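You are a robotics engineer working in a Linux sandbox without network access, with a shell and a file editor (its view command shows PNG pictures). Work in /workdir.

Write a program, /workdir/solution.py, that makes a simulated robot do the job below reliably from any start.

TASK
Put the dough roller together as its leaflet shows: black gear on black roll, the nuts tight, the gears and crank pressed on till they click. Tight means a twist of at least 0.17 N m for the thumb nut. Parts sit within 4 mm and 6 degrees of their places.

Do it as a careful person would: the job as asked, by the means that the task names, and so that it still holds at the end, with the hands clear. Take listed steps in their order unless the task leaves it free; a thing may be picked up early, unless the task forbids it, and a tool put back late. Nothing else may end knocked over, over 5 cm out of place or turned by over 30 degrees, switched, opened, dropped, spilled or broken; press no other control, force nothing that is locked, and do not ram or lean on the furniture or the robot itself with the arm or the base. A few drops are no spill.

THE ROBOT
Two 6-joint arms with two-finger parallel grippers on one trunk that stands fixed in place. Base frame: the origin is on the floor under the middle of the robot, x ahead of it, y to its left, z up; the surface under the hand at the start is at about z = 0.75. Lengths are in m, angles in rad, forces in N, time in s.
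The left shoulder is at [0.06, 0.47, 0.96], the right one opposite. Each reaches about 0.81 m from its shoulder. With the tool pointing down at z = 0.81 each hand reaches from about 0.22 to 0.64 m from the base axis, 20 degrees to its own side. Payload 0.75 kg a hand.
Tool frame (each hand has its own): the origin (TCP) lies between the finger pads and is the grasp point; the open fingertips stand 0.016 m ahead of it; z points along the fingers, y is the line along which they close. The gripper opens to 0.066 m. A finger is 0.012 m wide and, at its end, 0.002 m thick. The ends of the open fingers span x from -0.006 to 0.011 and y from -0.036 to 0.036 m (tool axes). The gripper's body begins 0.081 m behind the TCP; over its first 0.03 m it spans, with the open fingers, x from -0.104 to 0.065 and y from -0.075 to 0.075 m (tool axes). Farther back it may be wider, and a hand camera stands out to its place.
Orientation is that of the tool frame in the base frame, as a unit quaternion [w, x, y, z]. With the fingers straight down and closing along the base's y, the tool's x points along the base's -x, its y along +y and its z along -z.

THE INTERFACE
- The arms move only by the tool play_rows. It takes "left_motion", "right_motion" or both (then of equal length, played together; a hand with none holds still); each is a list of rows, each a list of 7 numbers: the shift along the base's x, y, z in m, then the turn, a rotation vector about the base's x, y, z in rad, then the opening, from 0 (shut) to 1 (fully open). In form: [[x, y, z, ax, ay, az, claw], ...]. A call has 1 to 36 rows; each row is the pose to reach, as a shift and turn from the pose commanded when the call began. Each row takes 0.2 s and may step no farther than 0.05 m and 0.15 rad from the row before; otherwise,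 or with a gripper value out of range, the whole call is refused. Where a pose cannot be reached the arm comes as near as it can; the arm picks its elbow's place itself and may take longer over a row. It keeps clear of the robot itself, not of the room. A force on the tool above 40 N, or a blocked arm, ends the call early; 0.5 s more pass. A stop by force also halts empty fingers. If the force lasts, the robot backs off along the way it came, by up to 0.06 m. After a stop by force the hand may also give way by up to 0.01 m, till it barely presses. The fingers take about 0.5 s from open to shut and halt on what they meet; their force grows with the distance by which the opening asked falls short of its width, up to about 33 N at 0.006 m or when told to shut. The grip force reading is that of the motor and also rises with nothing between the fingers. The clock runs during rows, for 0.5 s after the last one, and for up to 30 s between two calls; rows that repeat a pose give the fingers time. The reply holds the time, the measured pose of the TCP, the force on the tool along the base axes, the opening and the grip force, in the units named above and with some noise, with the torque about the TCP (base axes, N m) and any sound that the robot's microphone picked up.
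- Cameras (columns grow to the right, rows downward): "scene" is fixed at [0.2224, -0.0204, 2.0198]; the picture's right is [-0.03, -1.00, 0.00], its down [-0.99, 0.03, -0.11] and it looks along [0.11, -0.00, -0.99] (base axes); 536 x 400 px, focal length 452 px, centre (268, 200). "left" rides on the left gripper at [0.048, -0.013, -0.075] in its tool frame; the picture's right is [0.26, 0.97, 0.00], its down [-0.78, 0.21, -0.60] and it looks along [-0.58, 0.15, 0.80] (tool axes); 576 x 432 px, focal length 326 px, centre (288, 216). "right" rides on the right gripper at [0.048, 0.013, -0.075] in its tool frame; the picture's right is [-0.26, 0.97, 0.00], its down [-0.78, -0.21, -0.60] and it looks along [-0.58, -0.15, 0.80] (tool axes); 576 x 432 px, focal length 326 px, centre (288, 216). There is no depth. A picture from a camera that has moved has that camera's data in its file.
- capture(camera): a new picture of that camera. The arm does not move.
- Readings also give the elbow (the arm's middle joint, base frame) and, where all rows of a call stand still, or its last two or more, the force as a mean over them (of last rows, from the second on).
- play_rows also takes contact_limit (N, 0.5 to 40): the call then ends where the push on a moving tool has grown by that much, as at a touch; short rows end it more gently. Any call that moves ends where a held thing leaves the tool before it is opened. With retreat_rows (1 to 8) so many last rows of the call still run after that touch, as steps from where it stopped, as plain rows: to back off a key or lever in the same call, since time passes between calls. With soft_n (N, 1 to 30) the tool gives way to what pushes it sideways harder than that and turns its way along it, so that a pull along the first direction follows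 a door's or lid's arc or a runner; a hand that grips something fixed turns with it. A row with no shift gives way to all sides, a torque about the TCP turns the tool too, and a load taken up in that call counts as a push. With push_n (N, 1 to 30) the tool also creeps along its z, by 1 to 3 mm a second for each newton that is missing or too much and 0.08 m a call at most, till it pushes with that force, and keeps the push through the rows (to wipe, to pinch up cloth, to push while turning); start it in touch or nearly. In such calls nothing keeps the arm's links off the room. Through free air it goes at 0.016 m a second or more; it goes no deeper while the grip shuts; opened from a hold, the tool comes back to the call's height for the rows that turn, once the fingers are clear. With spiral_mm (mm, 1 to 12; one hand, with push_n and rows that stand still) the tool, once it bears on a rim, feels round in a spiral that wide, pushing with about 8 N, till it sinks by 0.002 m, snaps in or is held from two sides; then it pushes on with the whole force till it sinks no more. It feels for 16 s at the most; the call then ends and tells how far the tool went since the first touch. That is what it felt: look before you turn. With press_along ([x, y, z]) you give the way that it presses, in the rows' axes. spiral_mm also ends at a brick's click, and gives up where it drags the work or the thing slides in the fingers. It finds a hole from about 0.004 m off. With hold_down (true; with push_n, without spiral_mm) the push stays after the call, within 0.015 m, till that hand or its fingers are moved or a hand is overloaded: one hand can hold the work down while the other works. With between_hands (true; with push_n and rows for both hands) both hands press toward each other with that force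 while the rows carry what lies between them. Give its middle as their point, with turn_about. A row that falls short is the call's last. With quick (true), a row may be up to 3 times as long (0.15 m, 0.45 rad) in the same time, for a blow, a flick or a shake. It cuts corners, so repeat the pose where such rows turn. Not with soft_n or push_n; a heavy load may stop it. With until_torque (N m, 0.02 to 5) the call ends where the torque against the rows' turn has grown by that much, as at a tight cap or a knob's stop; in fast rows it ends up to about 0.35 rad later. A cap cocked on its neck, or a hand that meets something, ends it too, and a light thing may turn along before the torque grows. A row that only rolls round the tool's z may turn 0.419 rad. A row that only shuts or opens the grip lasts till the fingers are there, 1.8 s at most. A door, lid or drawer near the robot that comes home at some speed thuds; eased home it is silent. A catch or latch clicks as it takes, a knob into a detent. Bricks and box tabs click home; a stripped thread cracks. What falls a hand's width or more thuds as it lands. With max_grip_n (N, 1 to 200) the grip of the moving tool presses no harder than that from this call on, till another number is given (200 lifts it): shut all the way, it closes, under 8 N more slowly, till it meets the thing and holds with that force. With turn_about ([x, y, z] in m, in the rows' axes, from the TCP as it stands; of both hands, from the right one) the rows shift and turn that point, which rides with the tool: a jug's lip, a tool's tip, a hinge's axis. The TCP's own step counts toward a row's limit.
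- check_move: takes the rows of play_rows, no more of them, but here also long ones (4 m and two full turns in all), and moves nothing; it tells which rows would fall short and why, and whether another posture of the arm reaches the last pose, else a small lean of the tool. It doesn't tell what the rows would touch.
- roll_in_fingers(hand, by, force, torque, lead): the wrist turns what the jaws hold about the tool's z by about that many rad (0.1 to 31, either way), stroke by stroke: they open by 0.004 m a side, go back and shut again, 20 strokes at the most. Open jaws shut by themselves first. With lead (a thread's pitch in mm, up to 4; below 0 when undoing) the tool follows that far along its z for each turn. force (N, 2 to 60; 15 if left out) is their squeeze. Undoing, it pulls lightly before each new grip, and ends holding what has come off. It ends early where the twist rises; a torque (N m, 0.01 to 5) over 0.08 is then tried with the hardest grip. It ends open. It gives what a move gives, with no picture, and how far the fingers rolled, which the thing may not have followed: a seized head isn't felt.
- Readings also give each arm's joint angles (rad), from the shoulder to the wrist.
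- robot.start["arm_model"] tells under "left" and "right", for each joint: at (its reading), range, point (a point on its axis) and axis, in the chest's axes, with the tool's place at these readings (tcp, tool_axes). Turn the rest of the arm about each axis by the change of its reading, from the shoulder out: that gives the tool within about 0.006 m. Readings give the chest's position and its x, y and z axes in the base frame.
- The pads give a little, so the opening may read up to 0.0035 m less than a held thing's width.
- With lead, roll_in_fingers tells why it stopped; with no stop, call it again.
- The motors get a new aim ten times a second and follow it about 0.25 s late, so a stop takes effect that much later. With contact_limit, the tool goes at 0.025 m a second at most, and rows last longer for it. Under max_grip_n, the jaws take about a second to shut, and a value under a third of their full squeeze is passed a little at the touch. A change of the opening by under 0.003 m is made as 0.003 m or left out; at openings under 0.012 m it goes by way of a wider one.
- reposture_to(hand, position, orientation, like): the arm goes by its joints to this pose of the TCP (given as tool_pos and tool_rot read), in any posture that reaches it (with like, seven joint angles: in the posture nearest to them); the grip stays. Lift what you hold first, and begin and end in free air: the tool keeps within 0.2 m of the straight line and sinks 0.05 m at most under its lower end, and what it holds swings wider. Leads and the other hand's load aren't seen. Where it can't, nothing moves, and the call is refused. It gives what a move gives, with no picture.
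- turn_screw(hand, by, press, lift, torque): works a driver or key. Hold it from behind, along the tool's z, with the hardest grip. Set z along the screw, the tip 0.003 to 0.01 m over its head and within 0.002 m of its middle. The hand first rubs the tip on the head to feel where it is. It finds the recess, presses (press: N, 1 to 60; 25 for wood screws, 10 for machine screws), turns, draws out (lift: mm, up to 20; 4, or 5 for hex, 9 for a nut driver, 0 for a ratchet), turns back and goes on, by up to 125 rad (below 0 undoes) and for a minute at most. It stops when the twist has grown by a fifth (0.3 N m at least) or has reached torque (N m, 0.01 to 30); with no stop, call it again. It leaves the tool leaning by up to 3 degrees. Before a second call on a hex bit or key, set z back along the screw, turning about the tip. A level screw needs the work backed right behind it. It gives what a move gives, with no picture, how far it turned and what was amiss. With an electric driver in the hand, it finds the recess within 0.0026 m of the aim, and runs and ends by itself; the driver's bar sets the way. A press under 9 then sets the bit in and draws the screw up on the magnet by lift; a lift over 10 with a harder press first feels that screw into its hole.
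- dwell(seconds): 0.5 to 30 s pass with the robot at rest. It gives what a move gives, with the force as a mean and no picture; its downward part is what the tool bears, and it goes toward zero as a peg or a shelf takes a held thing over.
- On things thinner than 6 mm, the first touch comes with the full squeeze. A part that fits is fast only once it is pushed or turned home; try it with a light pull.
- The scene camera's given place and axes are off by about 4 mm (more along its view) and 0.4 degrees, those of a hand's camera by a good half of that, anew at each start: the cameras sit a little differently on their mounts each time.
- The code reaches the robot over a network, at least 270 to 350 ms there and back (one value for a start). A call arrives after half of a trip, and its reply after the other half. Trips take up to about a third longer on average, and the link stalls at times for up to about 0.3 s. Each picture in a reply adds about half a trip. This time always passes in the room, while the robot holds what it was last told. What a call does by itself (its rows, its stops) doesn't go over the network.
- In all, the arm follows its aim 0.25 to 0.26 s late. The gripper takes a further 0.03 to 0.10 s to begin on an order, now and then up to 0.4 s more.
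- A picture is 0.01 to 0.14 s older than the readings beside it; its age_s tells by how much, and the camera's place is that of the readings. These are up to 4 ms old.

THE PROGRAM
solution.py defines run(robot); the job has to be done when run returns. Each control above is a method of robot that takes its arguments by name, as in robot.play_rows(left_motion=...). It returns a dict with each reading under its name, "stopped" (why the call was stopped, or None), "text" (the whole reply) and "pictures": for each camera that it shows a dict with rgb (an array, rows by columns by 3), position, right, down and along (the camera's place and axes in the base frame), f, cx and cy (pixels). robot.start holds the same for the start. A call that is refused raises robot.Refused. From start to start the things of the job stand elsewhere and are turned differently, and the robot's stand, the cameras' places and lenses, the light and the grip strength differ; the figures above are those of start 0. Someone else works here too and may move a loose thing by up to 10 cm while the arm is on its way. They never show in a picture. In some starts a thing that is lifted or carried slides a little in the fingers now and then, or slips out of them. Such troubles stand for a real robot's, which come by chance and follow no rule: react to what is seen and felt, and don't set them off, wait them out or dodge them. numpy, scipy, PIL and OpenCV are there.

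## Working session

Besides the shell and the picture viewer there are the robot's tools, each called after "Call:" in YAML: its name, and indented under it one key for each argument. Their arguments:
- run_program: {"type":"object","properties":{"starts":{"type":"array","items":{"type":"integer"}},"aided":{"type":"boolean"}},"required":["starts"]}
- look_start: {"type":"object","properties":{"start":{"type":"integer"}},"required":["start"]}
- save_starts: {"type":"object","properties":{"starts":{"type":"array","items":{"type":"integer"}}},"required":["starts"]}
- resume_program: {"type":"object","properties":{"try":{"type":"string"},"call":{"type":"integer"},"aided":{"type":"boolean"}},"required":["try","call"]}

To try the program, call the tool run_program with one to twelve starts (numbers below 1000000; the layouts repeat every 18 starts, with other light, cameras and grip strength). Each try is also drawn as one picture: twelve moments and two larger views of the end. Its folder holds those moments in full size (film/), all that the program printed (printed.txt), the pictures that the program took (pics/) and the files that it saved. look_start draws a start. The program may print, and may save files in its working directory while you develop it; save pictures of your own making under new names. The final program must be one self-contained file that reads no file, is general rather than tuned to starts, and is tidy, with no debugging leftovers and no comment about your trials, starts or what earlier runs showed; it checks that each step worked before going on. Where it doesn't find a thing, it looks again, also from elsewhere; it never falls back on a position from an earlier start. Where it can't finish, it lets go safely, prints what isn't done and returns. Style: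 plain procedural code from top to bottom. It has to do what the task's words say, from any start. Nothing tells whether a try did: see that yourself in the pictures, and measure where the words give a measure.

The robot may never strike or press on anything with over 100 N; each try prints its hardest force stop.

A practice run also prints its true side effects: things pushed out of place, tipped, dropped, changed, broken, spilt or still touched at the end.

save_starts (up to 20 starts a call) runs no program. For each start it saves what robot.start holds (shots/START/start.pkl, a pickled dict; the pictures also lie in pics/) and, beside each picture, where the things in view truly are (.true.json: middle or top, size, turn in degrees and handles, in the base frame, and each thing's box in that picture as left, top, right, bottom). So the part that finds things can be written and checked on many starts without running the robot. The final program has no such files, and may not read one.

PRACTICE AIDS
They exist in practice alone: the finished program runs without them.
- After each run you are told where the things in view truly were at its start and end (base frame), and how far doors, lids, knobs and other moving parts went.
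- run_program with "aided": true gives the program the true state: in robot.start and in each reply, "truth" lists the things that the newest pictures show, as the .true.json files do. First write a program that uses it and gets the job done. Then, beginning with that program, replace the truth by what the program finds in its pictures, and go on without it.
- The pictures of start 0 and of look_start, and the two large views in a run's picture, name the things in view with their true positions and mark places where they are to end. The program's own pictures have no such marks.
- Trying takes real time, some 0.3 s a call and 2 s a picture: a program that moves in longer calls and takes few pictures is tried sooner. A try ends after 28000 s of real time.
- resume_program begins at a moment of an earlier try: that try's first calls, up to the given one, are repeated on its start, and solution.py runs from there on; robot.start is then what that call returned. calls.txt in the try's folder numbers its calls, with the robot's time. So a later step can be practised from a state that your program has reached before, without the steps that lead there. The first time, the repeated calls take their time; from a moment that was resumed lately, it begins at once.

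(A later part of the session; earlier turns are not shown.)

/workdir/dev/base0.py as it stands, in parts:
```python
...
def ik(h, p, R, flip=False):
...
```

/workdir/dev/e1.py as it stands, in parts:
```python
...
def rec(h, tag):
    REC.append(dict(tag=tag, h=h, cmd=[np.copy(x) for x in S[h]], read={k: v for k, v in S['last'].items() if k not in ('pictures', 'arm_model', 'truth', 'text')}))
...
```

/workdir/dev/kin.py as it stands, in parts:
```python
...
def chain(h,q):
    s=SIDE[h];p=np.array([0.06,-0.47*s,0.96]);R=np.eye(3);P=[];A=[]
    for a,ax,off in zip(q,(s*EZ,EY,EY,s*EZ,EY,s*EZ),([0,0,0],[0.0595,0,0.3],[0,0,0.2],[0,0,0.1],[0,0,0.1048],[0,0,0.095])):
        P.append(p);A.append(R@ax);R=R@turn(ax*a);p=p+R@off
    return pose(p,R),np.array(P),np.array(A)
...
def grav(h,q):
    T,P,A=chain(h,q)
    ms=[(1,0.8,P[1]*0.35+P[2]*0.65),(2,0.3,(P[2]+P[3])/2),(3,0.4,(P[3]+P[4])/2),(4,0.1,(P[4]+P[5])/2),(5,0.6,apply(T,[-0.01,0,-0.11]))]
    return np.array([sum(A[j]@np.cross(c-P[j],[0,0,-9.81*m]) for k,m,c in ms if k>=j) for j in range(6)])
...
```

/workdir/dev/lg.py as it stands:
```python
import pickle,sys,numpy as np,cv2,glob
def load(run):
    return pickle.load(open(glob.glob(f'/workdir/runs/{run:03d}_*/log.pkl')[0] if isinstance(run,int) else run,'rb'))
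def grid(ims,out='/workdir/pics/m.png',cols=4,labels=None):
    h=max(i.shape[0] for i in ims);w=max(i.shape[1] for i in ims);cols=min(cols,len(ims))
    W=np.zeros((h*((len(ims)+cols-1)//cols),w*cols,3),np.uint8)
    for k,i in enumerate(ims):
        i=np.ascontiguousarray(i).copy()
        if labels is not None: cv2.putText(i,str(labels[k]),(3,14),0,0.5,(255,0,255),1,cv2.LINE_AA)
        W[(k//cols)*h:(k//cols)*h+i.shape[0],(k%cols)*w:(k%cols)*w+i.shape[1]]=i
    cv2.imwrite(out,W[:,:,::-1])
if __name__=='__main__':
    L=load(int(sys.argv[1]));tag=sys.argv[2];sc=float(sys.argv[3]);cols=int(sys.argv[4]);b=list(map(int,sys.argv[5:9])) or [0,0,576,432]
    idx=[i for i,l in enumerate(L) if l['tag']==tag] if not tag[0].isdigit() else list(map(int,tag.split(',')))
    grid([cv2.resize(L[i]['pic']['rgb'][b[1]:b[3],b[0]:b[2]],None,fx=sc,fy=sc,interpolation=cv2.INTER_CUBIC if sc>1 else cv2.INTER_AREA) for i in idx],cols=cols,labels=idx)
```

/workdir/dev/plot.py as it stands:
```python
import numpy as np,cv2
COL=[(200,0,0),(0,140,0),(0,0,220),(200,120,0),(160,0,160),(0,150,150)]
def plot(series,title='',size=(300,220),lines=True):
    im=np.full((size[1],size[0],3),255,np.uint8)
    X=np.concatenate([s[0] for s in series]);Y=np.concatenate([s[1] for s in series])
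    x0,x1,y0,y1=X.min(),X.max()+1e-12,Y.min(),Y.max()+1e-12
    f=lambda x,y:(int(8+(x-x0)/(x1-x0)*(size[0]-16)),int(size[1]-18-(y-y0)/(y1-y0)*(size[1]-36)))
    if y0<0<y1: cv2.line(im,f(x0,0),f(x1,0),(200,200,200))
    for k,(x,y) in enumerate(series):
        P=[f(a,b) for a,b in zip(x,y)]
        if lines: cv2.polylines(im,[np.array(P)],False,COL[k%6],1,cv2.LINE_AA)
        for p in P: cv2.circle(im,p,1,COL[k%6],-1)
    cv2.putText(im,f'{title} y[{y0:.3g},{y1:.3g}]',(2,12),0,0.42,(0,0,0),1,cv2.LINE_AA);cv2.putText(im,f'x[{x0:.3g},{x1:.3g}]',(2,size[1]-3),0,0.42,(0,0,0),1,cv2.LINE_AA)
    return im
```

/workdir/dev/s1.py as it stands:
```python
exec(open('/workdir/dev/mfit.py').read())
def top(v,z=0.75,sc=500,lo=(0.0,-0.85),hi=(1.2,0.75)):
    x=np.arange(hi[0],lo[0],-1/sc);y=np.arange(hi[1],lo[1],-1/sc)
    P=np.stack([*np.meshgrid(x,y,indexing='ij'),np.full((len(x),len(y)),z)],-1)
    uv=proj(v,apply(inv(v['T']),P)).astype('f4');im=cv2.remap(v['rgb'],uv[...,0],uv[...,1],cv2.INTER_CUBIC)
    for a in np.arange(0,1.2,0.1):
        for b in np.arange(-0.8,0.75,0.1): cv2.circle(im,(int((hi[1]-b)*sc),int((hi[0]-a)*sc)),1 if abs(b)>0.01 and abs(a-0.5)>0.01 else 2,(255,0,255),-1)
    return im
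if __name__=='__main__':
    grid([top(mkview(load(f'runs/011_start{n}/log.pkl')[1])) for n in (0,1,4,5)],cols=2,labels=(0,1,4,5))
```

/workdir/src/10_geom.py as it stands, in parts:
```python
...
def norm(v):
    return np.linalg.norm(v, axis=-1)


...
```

View /workdir/pics/m.png

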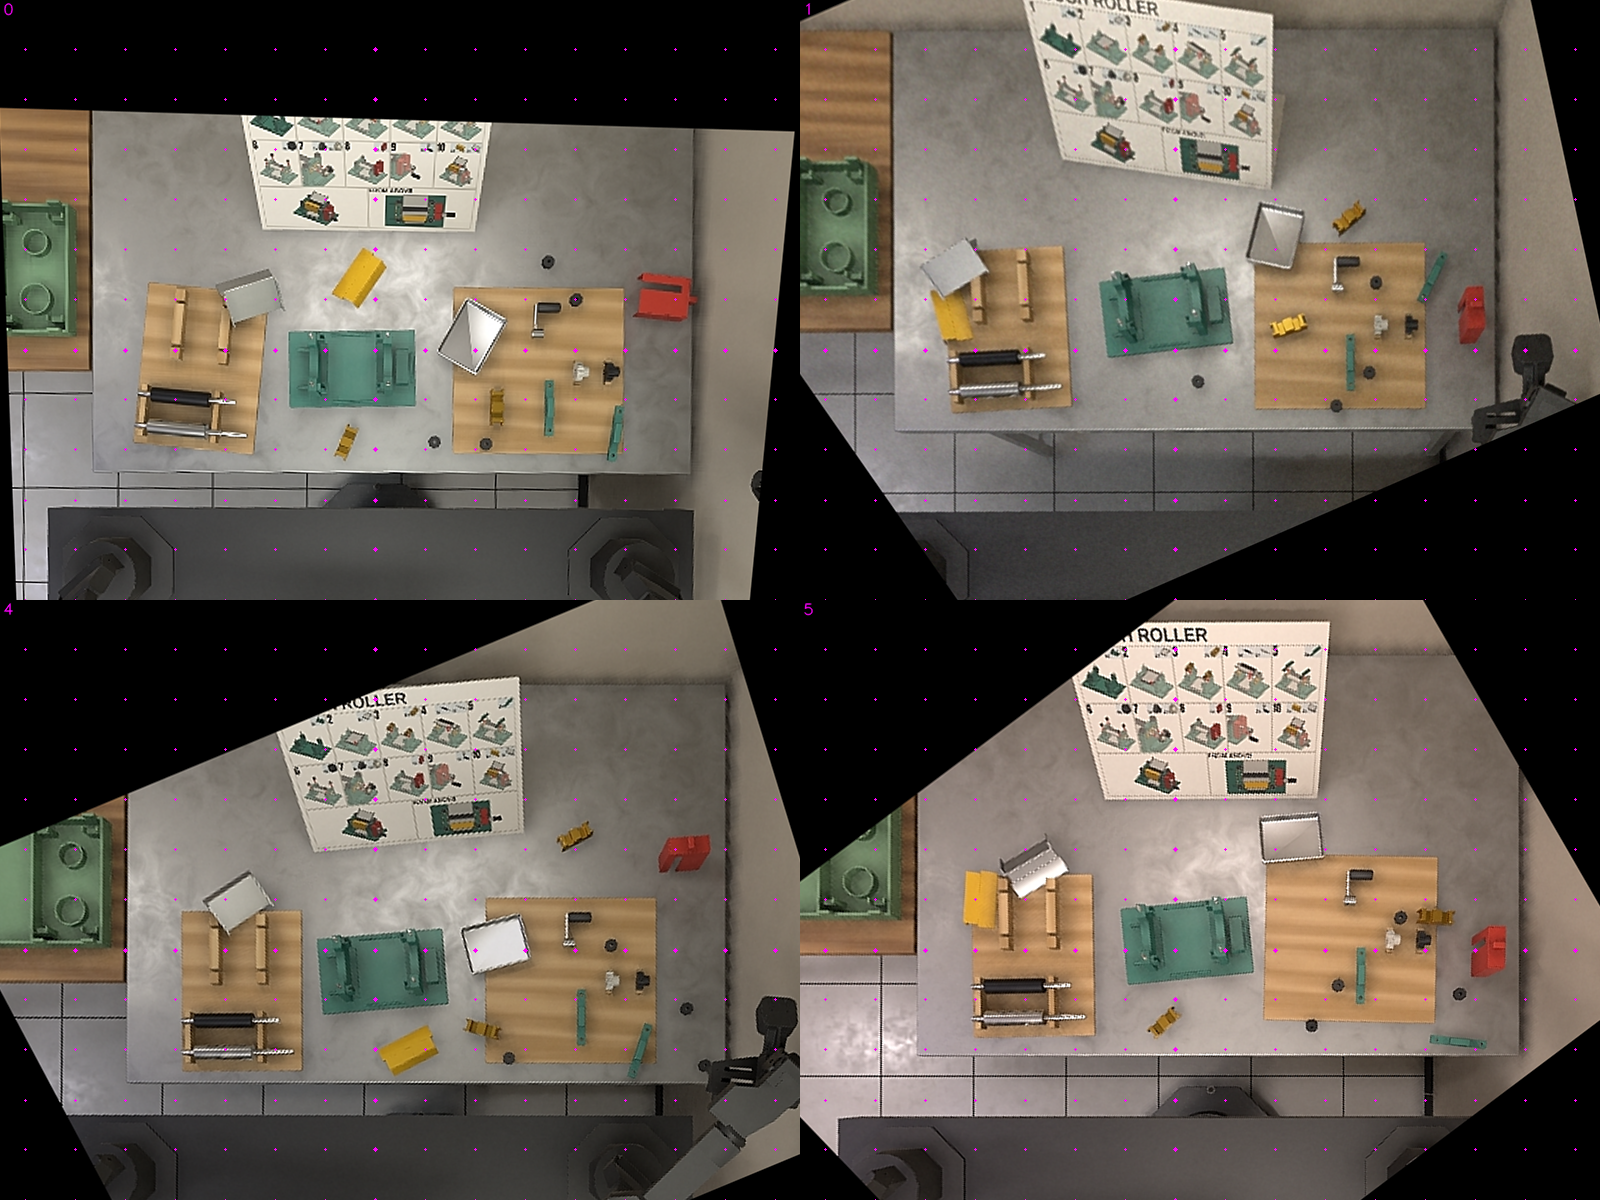

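```bash
cd /workdir
cat > dev/j5.py <<'E'
exec(open('dev/mfit.py').read());exec(open('dev/kin.py').read())
import base0 as B
from plot import plot
ims=[];ALL=[]
for n in (2,3,5,6):
  R=pickle.load(open(f'runs/011_start{n}/rec.pkl','rb'))
  for h in ('left','right'):
    D=[]
    for r in R:
        if r['h']!=h or isinstance(r['tag'],str) or r['read']['stopped']: continue
        q=np.array(r['read'][h+'_joint angles'])[[0,1,3,4,5,6]]
        qc=B.ik(h,*r['cmd'][:2],q[4]<0)
        if qc is None or np.abs(q-qc).max()>0.08: continue
        T,P,A=chain(h,q);J=np.c_[np.cross(A,T[:3,3]-P),A]
        D.append(np.r_[q-qc,r['tag'],grav(h,q),J@np.r_[r['read'][h+'_mean force'],r['read'][h+'_torque']]])
    D=np.array(D);ALL.append(D);out=''
    for j in range(6):
        e,s,g=D[:,j],D[:,6+j],D[:,12+j]
        X=np.c_[g,-s,-s*np.abs(g)] if j in (1,2) else np.c_[g+1e-9,-s] if j in (3,4) else np.c_[-s]
        c=np.linalg.lstsq(X,e,rcond=None)[0];out+=f' j{j+1} {(c*1000).round(1)} {(e-X@c).std()*1000:.1f}'
    print(n,h[0],len(D),out)
D=np.vstack(ALL)
for j in range(6): ims.append(plot([(D[m,12+j]+1e-3*np.random.randn(m.sum()),D[m,j]*1000) for m in (D[:,6+j]>0,D[:,6+j]<0)],f'j{j+1} e vs g',lines=False))
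for j in range(6): ims.append(plot([(D[m,j]*1000,D[m,18+j]) for m in (D[:,6+j]>0,D[:,6+j]<0)],f'j{j+1} tau vs e',lines=False))
grid(ims,cols=6)
for j in range(6):
    X=D[:,[j,12+j]]+[0,1e-9];c=np.linalg.lstsq(X,D[:,18+j],rcond=None)[0];print(j,c,(D[:,18+j]-X@c).std())
E
python3 dev/j5.py
```

```text
2 l 20  j1 [2.5] 2.1 j2 [ 3.3 10.9  1.3] 4.1 j3 [  3.1 -11.1   4.7] 9.0 j4 [10.2  3.5] 3.5 j5 [2.8 4. ] 4.4 j6 [1.6] 5.5
2 r 24  j1 [2.3] 1.9 j2 [3.9 8.5 1.8] 3.3 j3 [  1.8  44.5 -10.9] 4.6 j4 [10.5  1.8] 5.3 j5 [1.  2.3] 4.7 j6 [4.7] 5.6
3 l 20  j1 [2.8] 2.2 j2 [ 3.3 11.1  1. ] 5.1 j3 [ 2.7 -4.5  1.9] 8.9 j4 [6.  4.1] 7.7 j5 [1.1 6.2] 5.7 j6 [4.5] 7.8
3 r 24  j1 [2.] 2.7 j2 [3.3 8.4 2.2] 5.1 j3 [  2.8 -86.4  25.9] 10.1 j4 [12.9  3.2] 8.9 j5 [1.3 4.4] 5.5 j6 [7.] 8.5
5 l 20  j1 [3.] 1.5 j2 [ 3.6 23.4 -0.7] 5.4 j3 [   2.3 -134.5   41.9] 7.5 j4 [11.2  4. ] 7.7 j5 [9.9 2.3] 5.3 j6 [4.4] 8.6
5 r 24  j1 [1.7] 2.3 j2 [ 3.4 14.3  0.6] 6.8 j3 [  2.6  42.2 -11.6] 14.1 j4 [19.5  3.1] 6.9 j5 [12.3  2.9] 7.0 j6 [2.3] 8.6
6 l 20  j1 [2.5] 1.3 j2 [ 3.3 13.2  1. ] 5.5 j3 [  3.3 -22.9   8.2] 9.8 j4 [10.9  3.4] 4.5 j5 [-12.2   3.6] 3.8 j6 [3.2] 6.3
6 r 24  j1 [2.4] 2.0 j2 [3.4 7.2 2.1] 3.5 j3 [  2.5 -65.5  20.5] 6.7 j4 [6.3 0.8] 8.0 j5 [2.8 3.2] 4.1 j6 [2.9] 9.2
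0 [       7.88 12037723.04] 0.3970844902663805
1 [21.5  -0.04] 0.4601307098785436
2 [32.73 -0.06] 0.8370697084780633
3 [2.75 0.1 ] 0.1285209367874306
4 [34.21 -0.04] 0.6822582425241659
5 [0.37 0.11] 0.025380920086204604
```

View /workdir/pics/m.png

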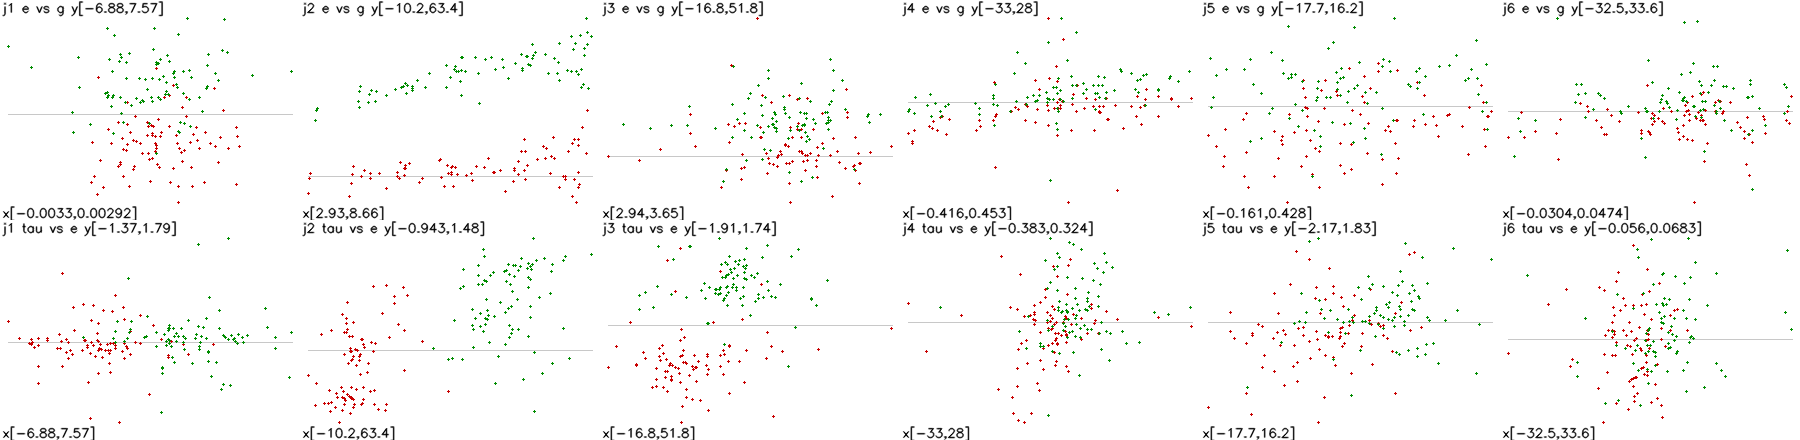

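```bash
cd /workdir && cat > dev/j6.py <<'E'
exec(open('dev/mfit.py').read());exec(open('dev/kin.py').read())
import base0 as B
D=[];Js=[]
for n in (2,3,5,6):
  R=pickle.load(open(f'runs/011_start{n}/rec.pkl','rb'))
  for i in range(0,len(R),3):
    d=[];j=[]
    for r in R[i+1:i+3]:
        h=r['h'];q=np.array(r['read'][h+'_joint angles'])[[0,1,3,4,5,6]]
        qc=B.ik(h,*r['cmd'][:2],q[4]<0)
        if qc is None or np.abs(q-qc).max()>0.08: break
        T,P,A=chain(h,q);J=np.c_[np.cross(A,T[:3,3]-P),A]
        d.append(np.r_[q-qc,r['tag'],grav(h,q),q]);j.append(J)
    if len(d)==2: D.append(d);Js.append(j)
D=np.array(D);Js=np.array(Js)
def res(x):
    e,s,g=D[...,:6],D[...,6:12],D[...,12:18]
    r=e-(x[:6]*g-s*(x[6:12]+x[12:18]*np.abs(g))+x[18:24])*1e-3
    return r,np.einsum('nkj,nkji->nki',r,Js)
f=lambda x:np.r_[(res(x)[1]*[1000,1000,1000,250,250,250]).ravel(),x[:6]/10,x[12:18]/[1,3,1,1,1,1],x[18:]/1]
x=least_squares(f,np.zeros(24),loss='soft_l1').x;print(x.reshape(4,6))
r,c=res(x);print('joint',r.std((0,1))*1000,'cart',c.std((0,1))*1000)
print('common',c.mean(1).std(0)*1000,'diff',((c[:,0]-c[:,1])/2).std(0)*1000)
print('joint common',r.mean(1).std(0)*1000,'diff',((r[:,0]-r[:,1])/2).std(0)*1000)
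for k in range(0,24,2): print(D[k,0,18:],D[k,0,6:12].astype(int),(r[k]*1000).round().astype(int).tolist(),(c[k]*1000).round(0).astype(int).tolist())
E
python3 dev/j6.py
```

```text
[[ 0.    3.16  2.17 12.61  3.91  3.38]
 [ 2.57 11.06  3.97  2.27  2.56  2.2 ]
 [ 0.    1.23  0.72  0.63  1.53 -0.  ]
 [ 0.13  2.44  0.07 -0.32  0.05 -0.24]]
joint [2.14 5.41 9.88 7.13 5.53 8.09] cart [0.89 0.95 1.59 3.92 3.19 2.7 ]
common [0.6  0.66 0.93 2.24 2.17 1.78] diff [0.65 0.68 1.29 3.2  2.32 2.03]
joint common [1.57 3.89 7.13 5.21 4.27 5.75] diff [1.44 3.76 6.83 4.86 3.5  5.69]
[ 0.64 -0.11  2.16  0.2   0.28 -2.68] [ 1  1 -1 -1 -1 -1] [[-2, 2, 3, 12, 0, -18], [1, -3, 6, -3, -7, 2]] [[0, 1, -2, 5, 1, -5], [-1, 0, 0, -1, -4, 0]]
[ 1.15  0.33  1.38 -0.67  1.12 -2.43] [ 1  1 -1 -1 -1  1] [[0, 0, 0, 3, -2, 1], [4, 5, -6, -2, 2, 2]] [[0, 0, 0, -3, 2, 1], [-1, -2, 0, 0, -2, -1]]
[ 1.03  0.02  1.83 -0.12  0.72  1.64] [1 1 1 1 1 1] [[-1, -1, 1, 7, 0, -5], [-4, 2, 0, 2, 3, -5]] [[0, 0, 0, -2, 3, -1], [1, 1, -1, 5, 2, 0]]
[0.93 0.59 0.8  0.15 1.77 1.75] [1 1 1 1 1 1] [[4, -7, 11, -4, -2, 3], [-1, 3, -6, 1, 0, -1]] [[-2, 1, 0, 4, -2, 0], [1, -1, 0, -3, -1, 0]]
[0.3  0.76 0.53 0.01 1.7  1.63] [-1 -1 -1 -1 -1  1] [[-2, 5, -15, -2, 8, -1], [0, 2, -5, 3, -1, 2]] [[1, 1, 2, 1, -3, 1], [1, -1, 1, -5, -4, 2]]
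[ 1.18  0.91  0.47 -0.59  1.51 -2.37] [ 1 -1 -1 -1 -1  1] [[1, 0, -4, 1, 0, 2], [1, 5, -3, 1, 9, -2]] [[-1, 1, 1, 6, 0, 0], [-1, -1, -2, -8, 6, -2]]
[ 0.46  0.79  0.69  0.57  1.77 -0.7 ] [ 1  1 -1 -1  1 -1] [[1, -7, 8, -2, -5, -2], [-1, 7, -9, -2, 7, 2]] [[-1, 0, 1, 0, -4, 0], [1, -1, -1, -4, 3, 1]]
[ 1.08  0.81  0.53 -0.14  1.4   2.28] [1 1 1 1 1 1] [[0, 7, 0, -1, 8, -1], [0, 6, -7, -1, -1, -4]] [[-1, -1, -5, -14, 6, 0], [1, 1, -1, 1, -3, 4]]
[ 0.99 -0.07  1.88  0.    0.88  2.3 ] [-1 -1  1  1 -1  1] [[-1, -2, 2, 2, -7, -1], [0, 1, 2, 1, -1, 0]] [[0, 0, 0, 6, -2, 0], [0, 0, -1, -2, 2, 0]]
[ 0.26 -0.25  1.97 -0.29  1.15  2.42] [-1 -1  1 -1  1  1] [[4, -1, 1, -1, 4, 2], [5, 4, -2, 2, 2, 2]] [[-1, 1, 0, -2, 3, 1], [0, 2, -1, 1, 4, 3]]
[0.23 0.09 1.95 0.09 0.23 2.51] [-1 -1  1 -1  1 -1] [[0, 0, 4, -1, -3, 4], [0, -1, 8, 10, -9, -9]] [[-1, 0, -1, 2, 1, -3], [-1, 0, -2, 2, -2, 1]]
[ 0.56  0.07  1.95  0.37  0.33 -2.89] [ 1  1 -1 -1 -1 -1] [[0, 4, 1, 9, 3, -9], [-1, -1, 0, 13, 0, -7]] [[-1, 0, -2, 2, 6, -4], [0, 0, 1, -7, 2, 2]]
```

```bash
cd /workdir
cat > dev/c1.py <<'E'
exec(open('/workdir/dev/mfit.py').read())
def soft(x,a,b): return np.clip((x-a)/(b-a),0,1)
def colours(rgb):
    im=cv2.GaussianBlur(rgb,(0,0),0.7).astype(np.float32)+3
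    lg=np.log(im[::4,::4].reshape(-1,3));ch=lg-lg.mean(1,keepdims=True)
    cast=np.zeros(3)
    for r in (0.25,0.12,0.07):
        m=(norm(ch-cast)<r)&(lg.mean(1)>4.2);cast=np.median(ch[m],0)
    level=np.exp(np.median(lg[m].mean(1)))
    im=im/np.exp(cast).astype('f4')/level
    h,s,v=cv2.split(cv2.cvtColor(im.astype('f4'),cv2.COLOR_RGB2HSV))
    hue=lambda c,w:soft(np.abs((h-c+180)%360-180),w*1.4,w*0.7)
    return dict(teal=hue(168,25)*soft(s,0.15,0.3),red=hue(2,14)*soft(s,0.35,0.5),yellow=hue(46,12)*soft(s,0.55,0.72),wood=hue(33,12)*soft(s,0.15,0.3)*soft(s,0.72,0.58),black=soft(v,0.65,0.45)*soft(s,0.45,0.3)),cast,level
PAL=dict(teal=(0,255,200),red=(255,0,0),yellow=(255,255,0),wood=(150,100,50),black=(80,0,255))
ims=[]
for n,i in ((0,1),(1,12),(5,1),(3,20),(6,9),(8,14)):
    l=load(f'runs/011_start{n}/log.pkl')[i];rgb=cv2.resize(l['pic']['rgb'],(576,432));c,cast,level=colours(rgb);print(cast,level)
    ims+=[rgb,np.clip(sum(c[k][...,None]*PAL[k] for k in c),0,255).astype(np.uint8)]
grid([cv2.resize(i,None,fx=0.8,fy=0.8,interpolation=cv2.INTER_AREA) for i in ims],cols=4)
print({tuple(pickle.load(open(f'shots/{n}/start.pkl','rb'))['chest position']) for n in range(18)})
E
python3 dev/c1.py
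```

```text
[ 0.02  0.01 -0.03] 121.1708
[ 0.02  0.01 -0.04] 141.99062
[ 0.07 -0.01 -0.06] 123.67096
[ 0.02  0.03 -0.05] 117.500305
[ 0.02 -0.02  0.  ] 170.305
[ 0.04  0.01 -0.06] 146.47803
{(-0.0, 0.0001, 0.9599), (-0.0, 0.0001, 0.96), (0.0003, 0.0002, 0.9599), (0.0001, -0.0, 0.9602), (0.0002, -0.0001, 0.96), (0.0001, 0.0002, 0.9601), (0.0, -0.0003, 0.9599), (-0.0001, 0.0, 0.96), (0.0001, 0.0001, 0.9601), (0.0, -0.0001, 0.96), (0.0001, 0.0, 0.96), (0.0001, -0.0001, 0.9599), (-0.0001, 0.0001, 0.96), (-0.0001, -0.0001, 0.96), (0.0002, 0.0001, 0.96)}
```

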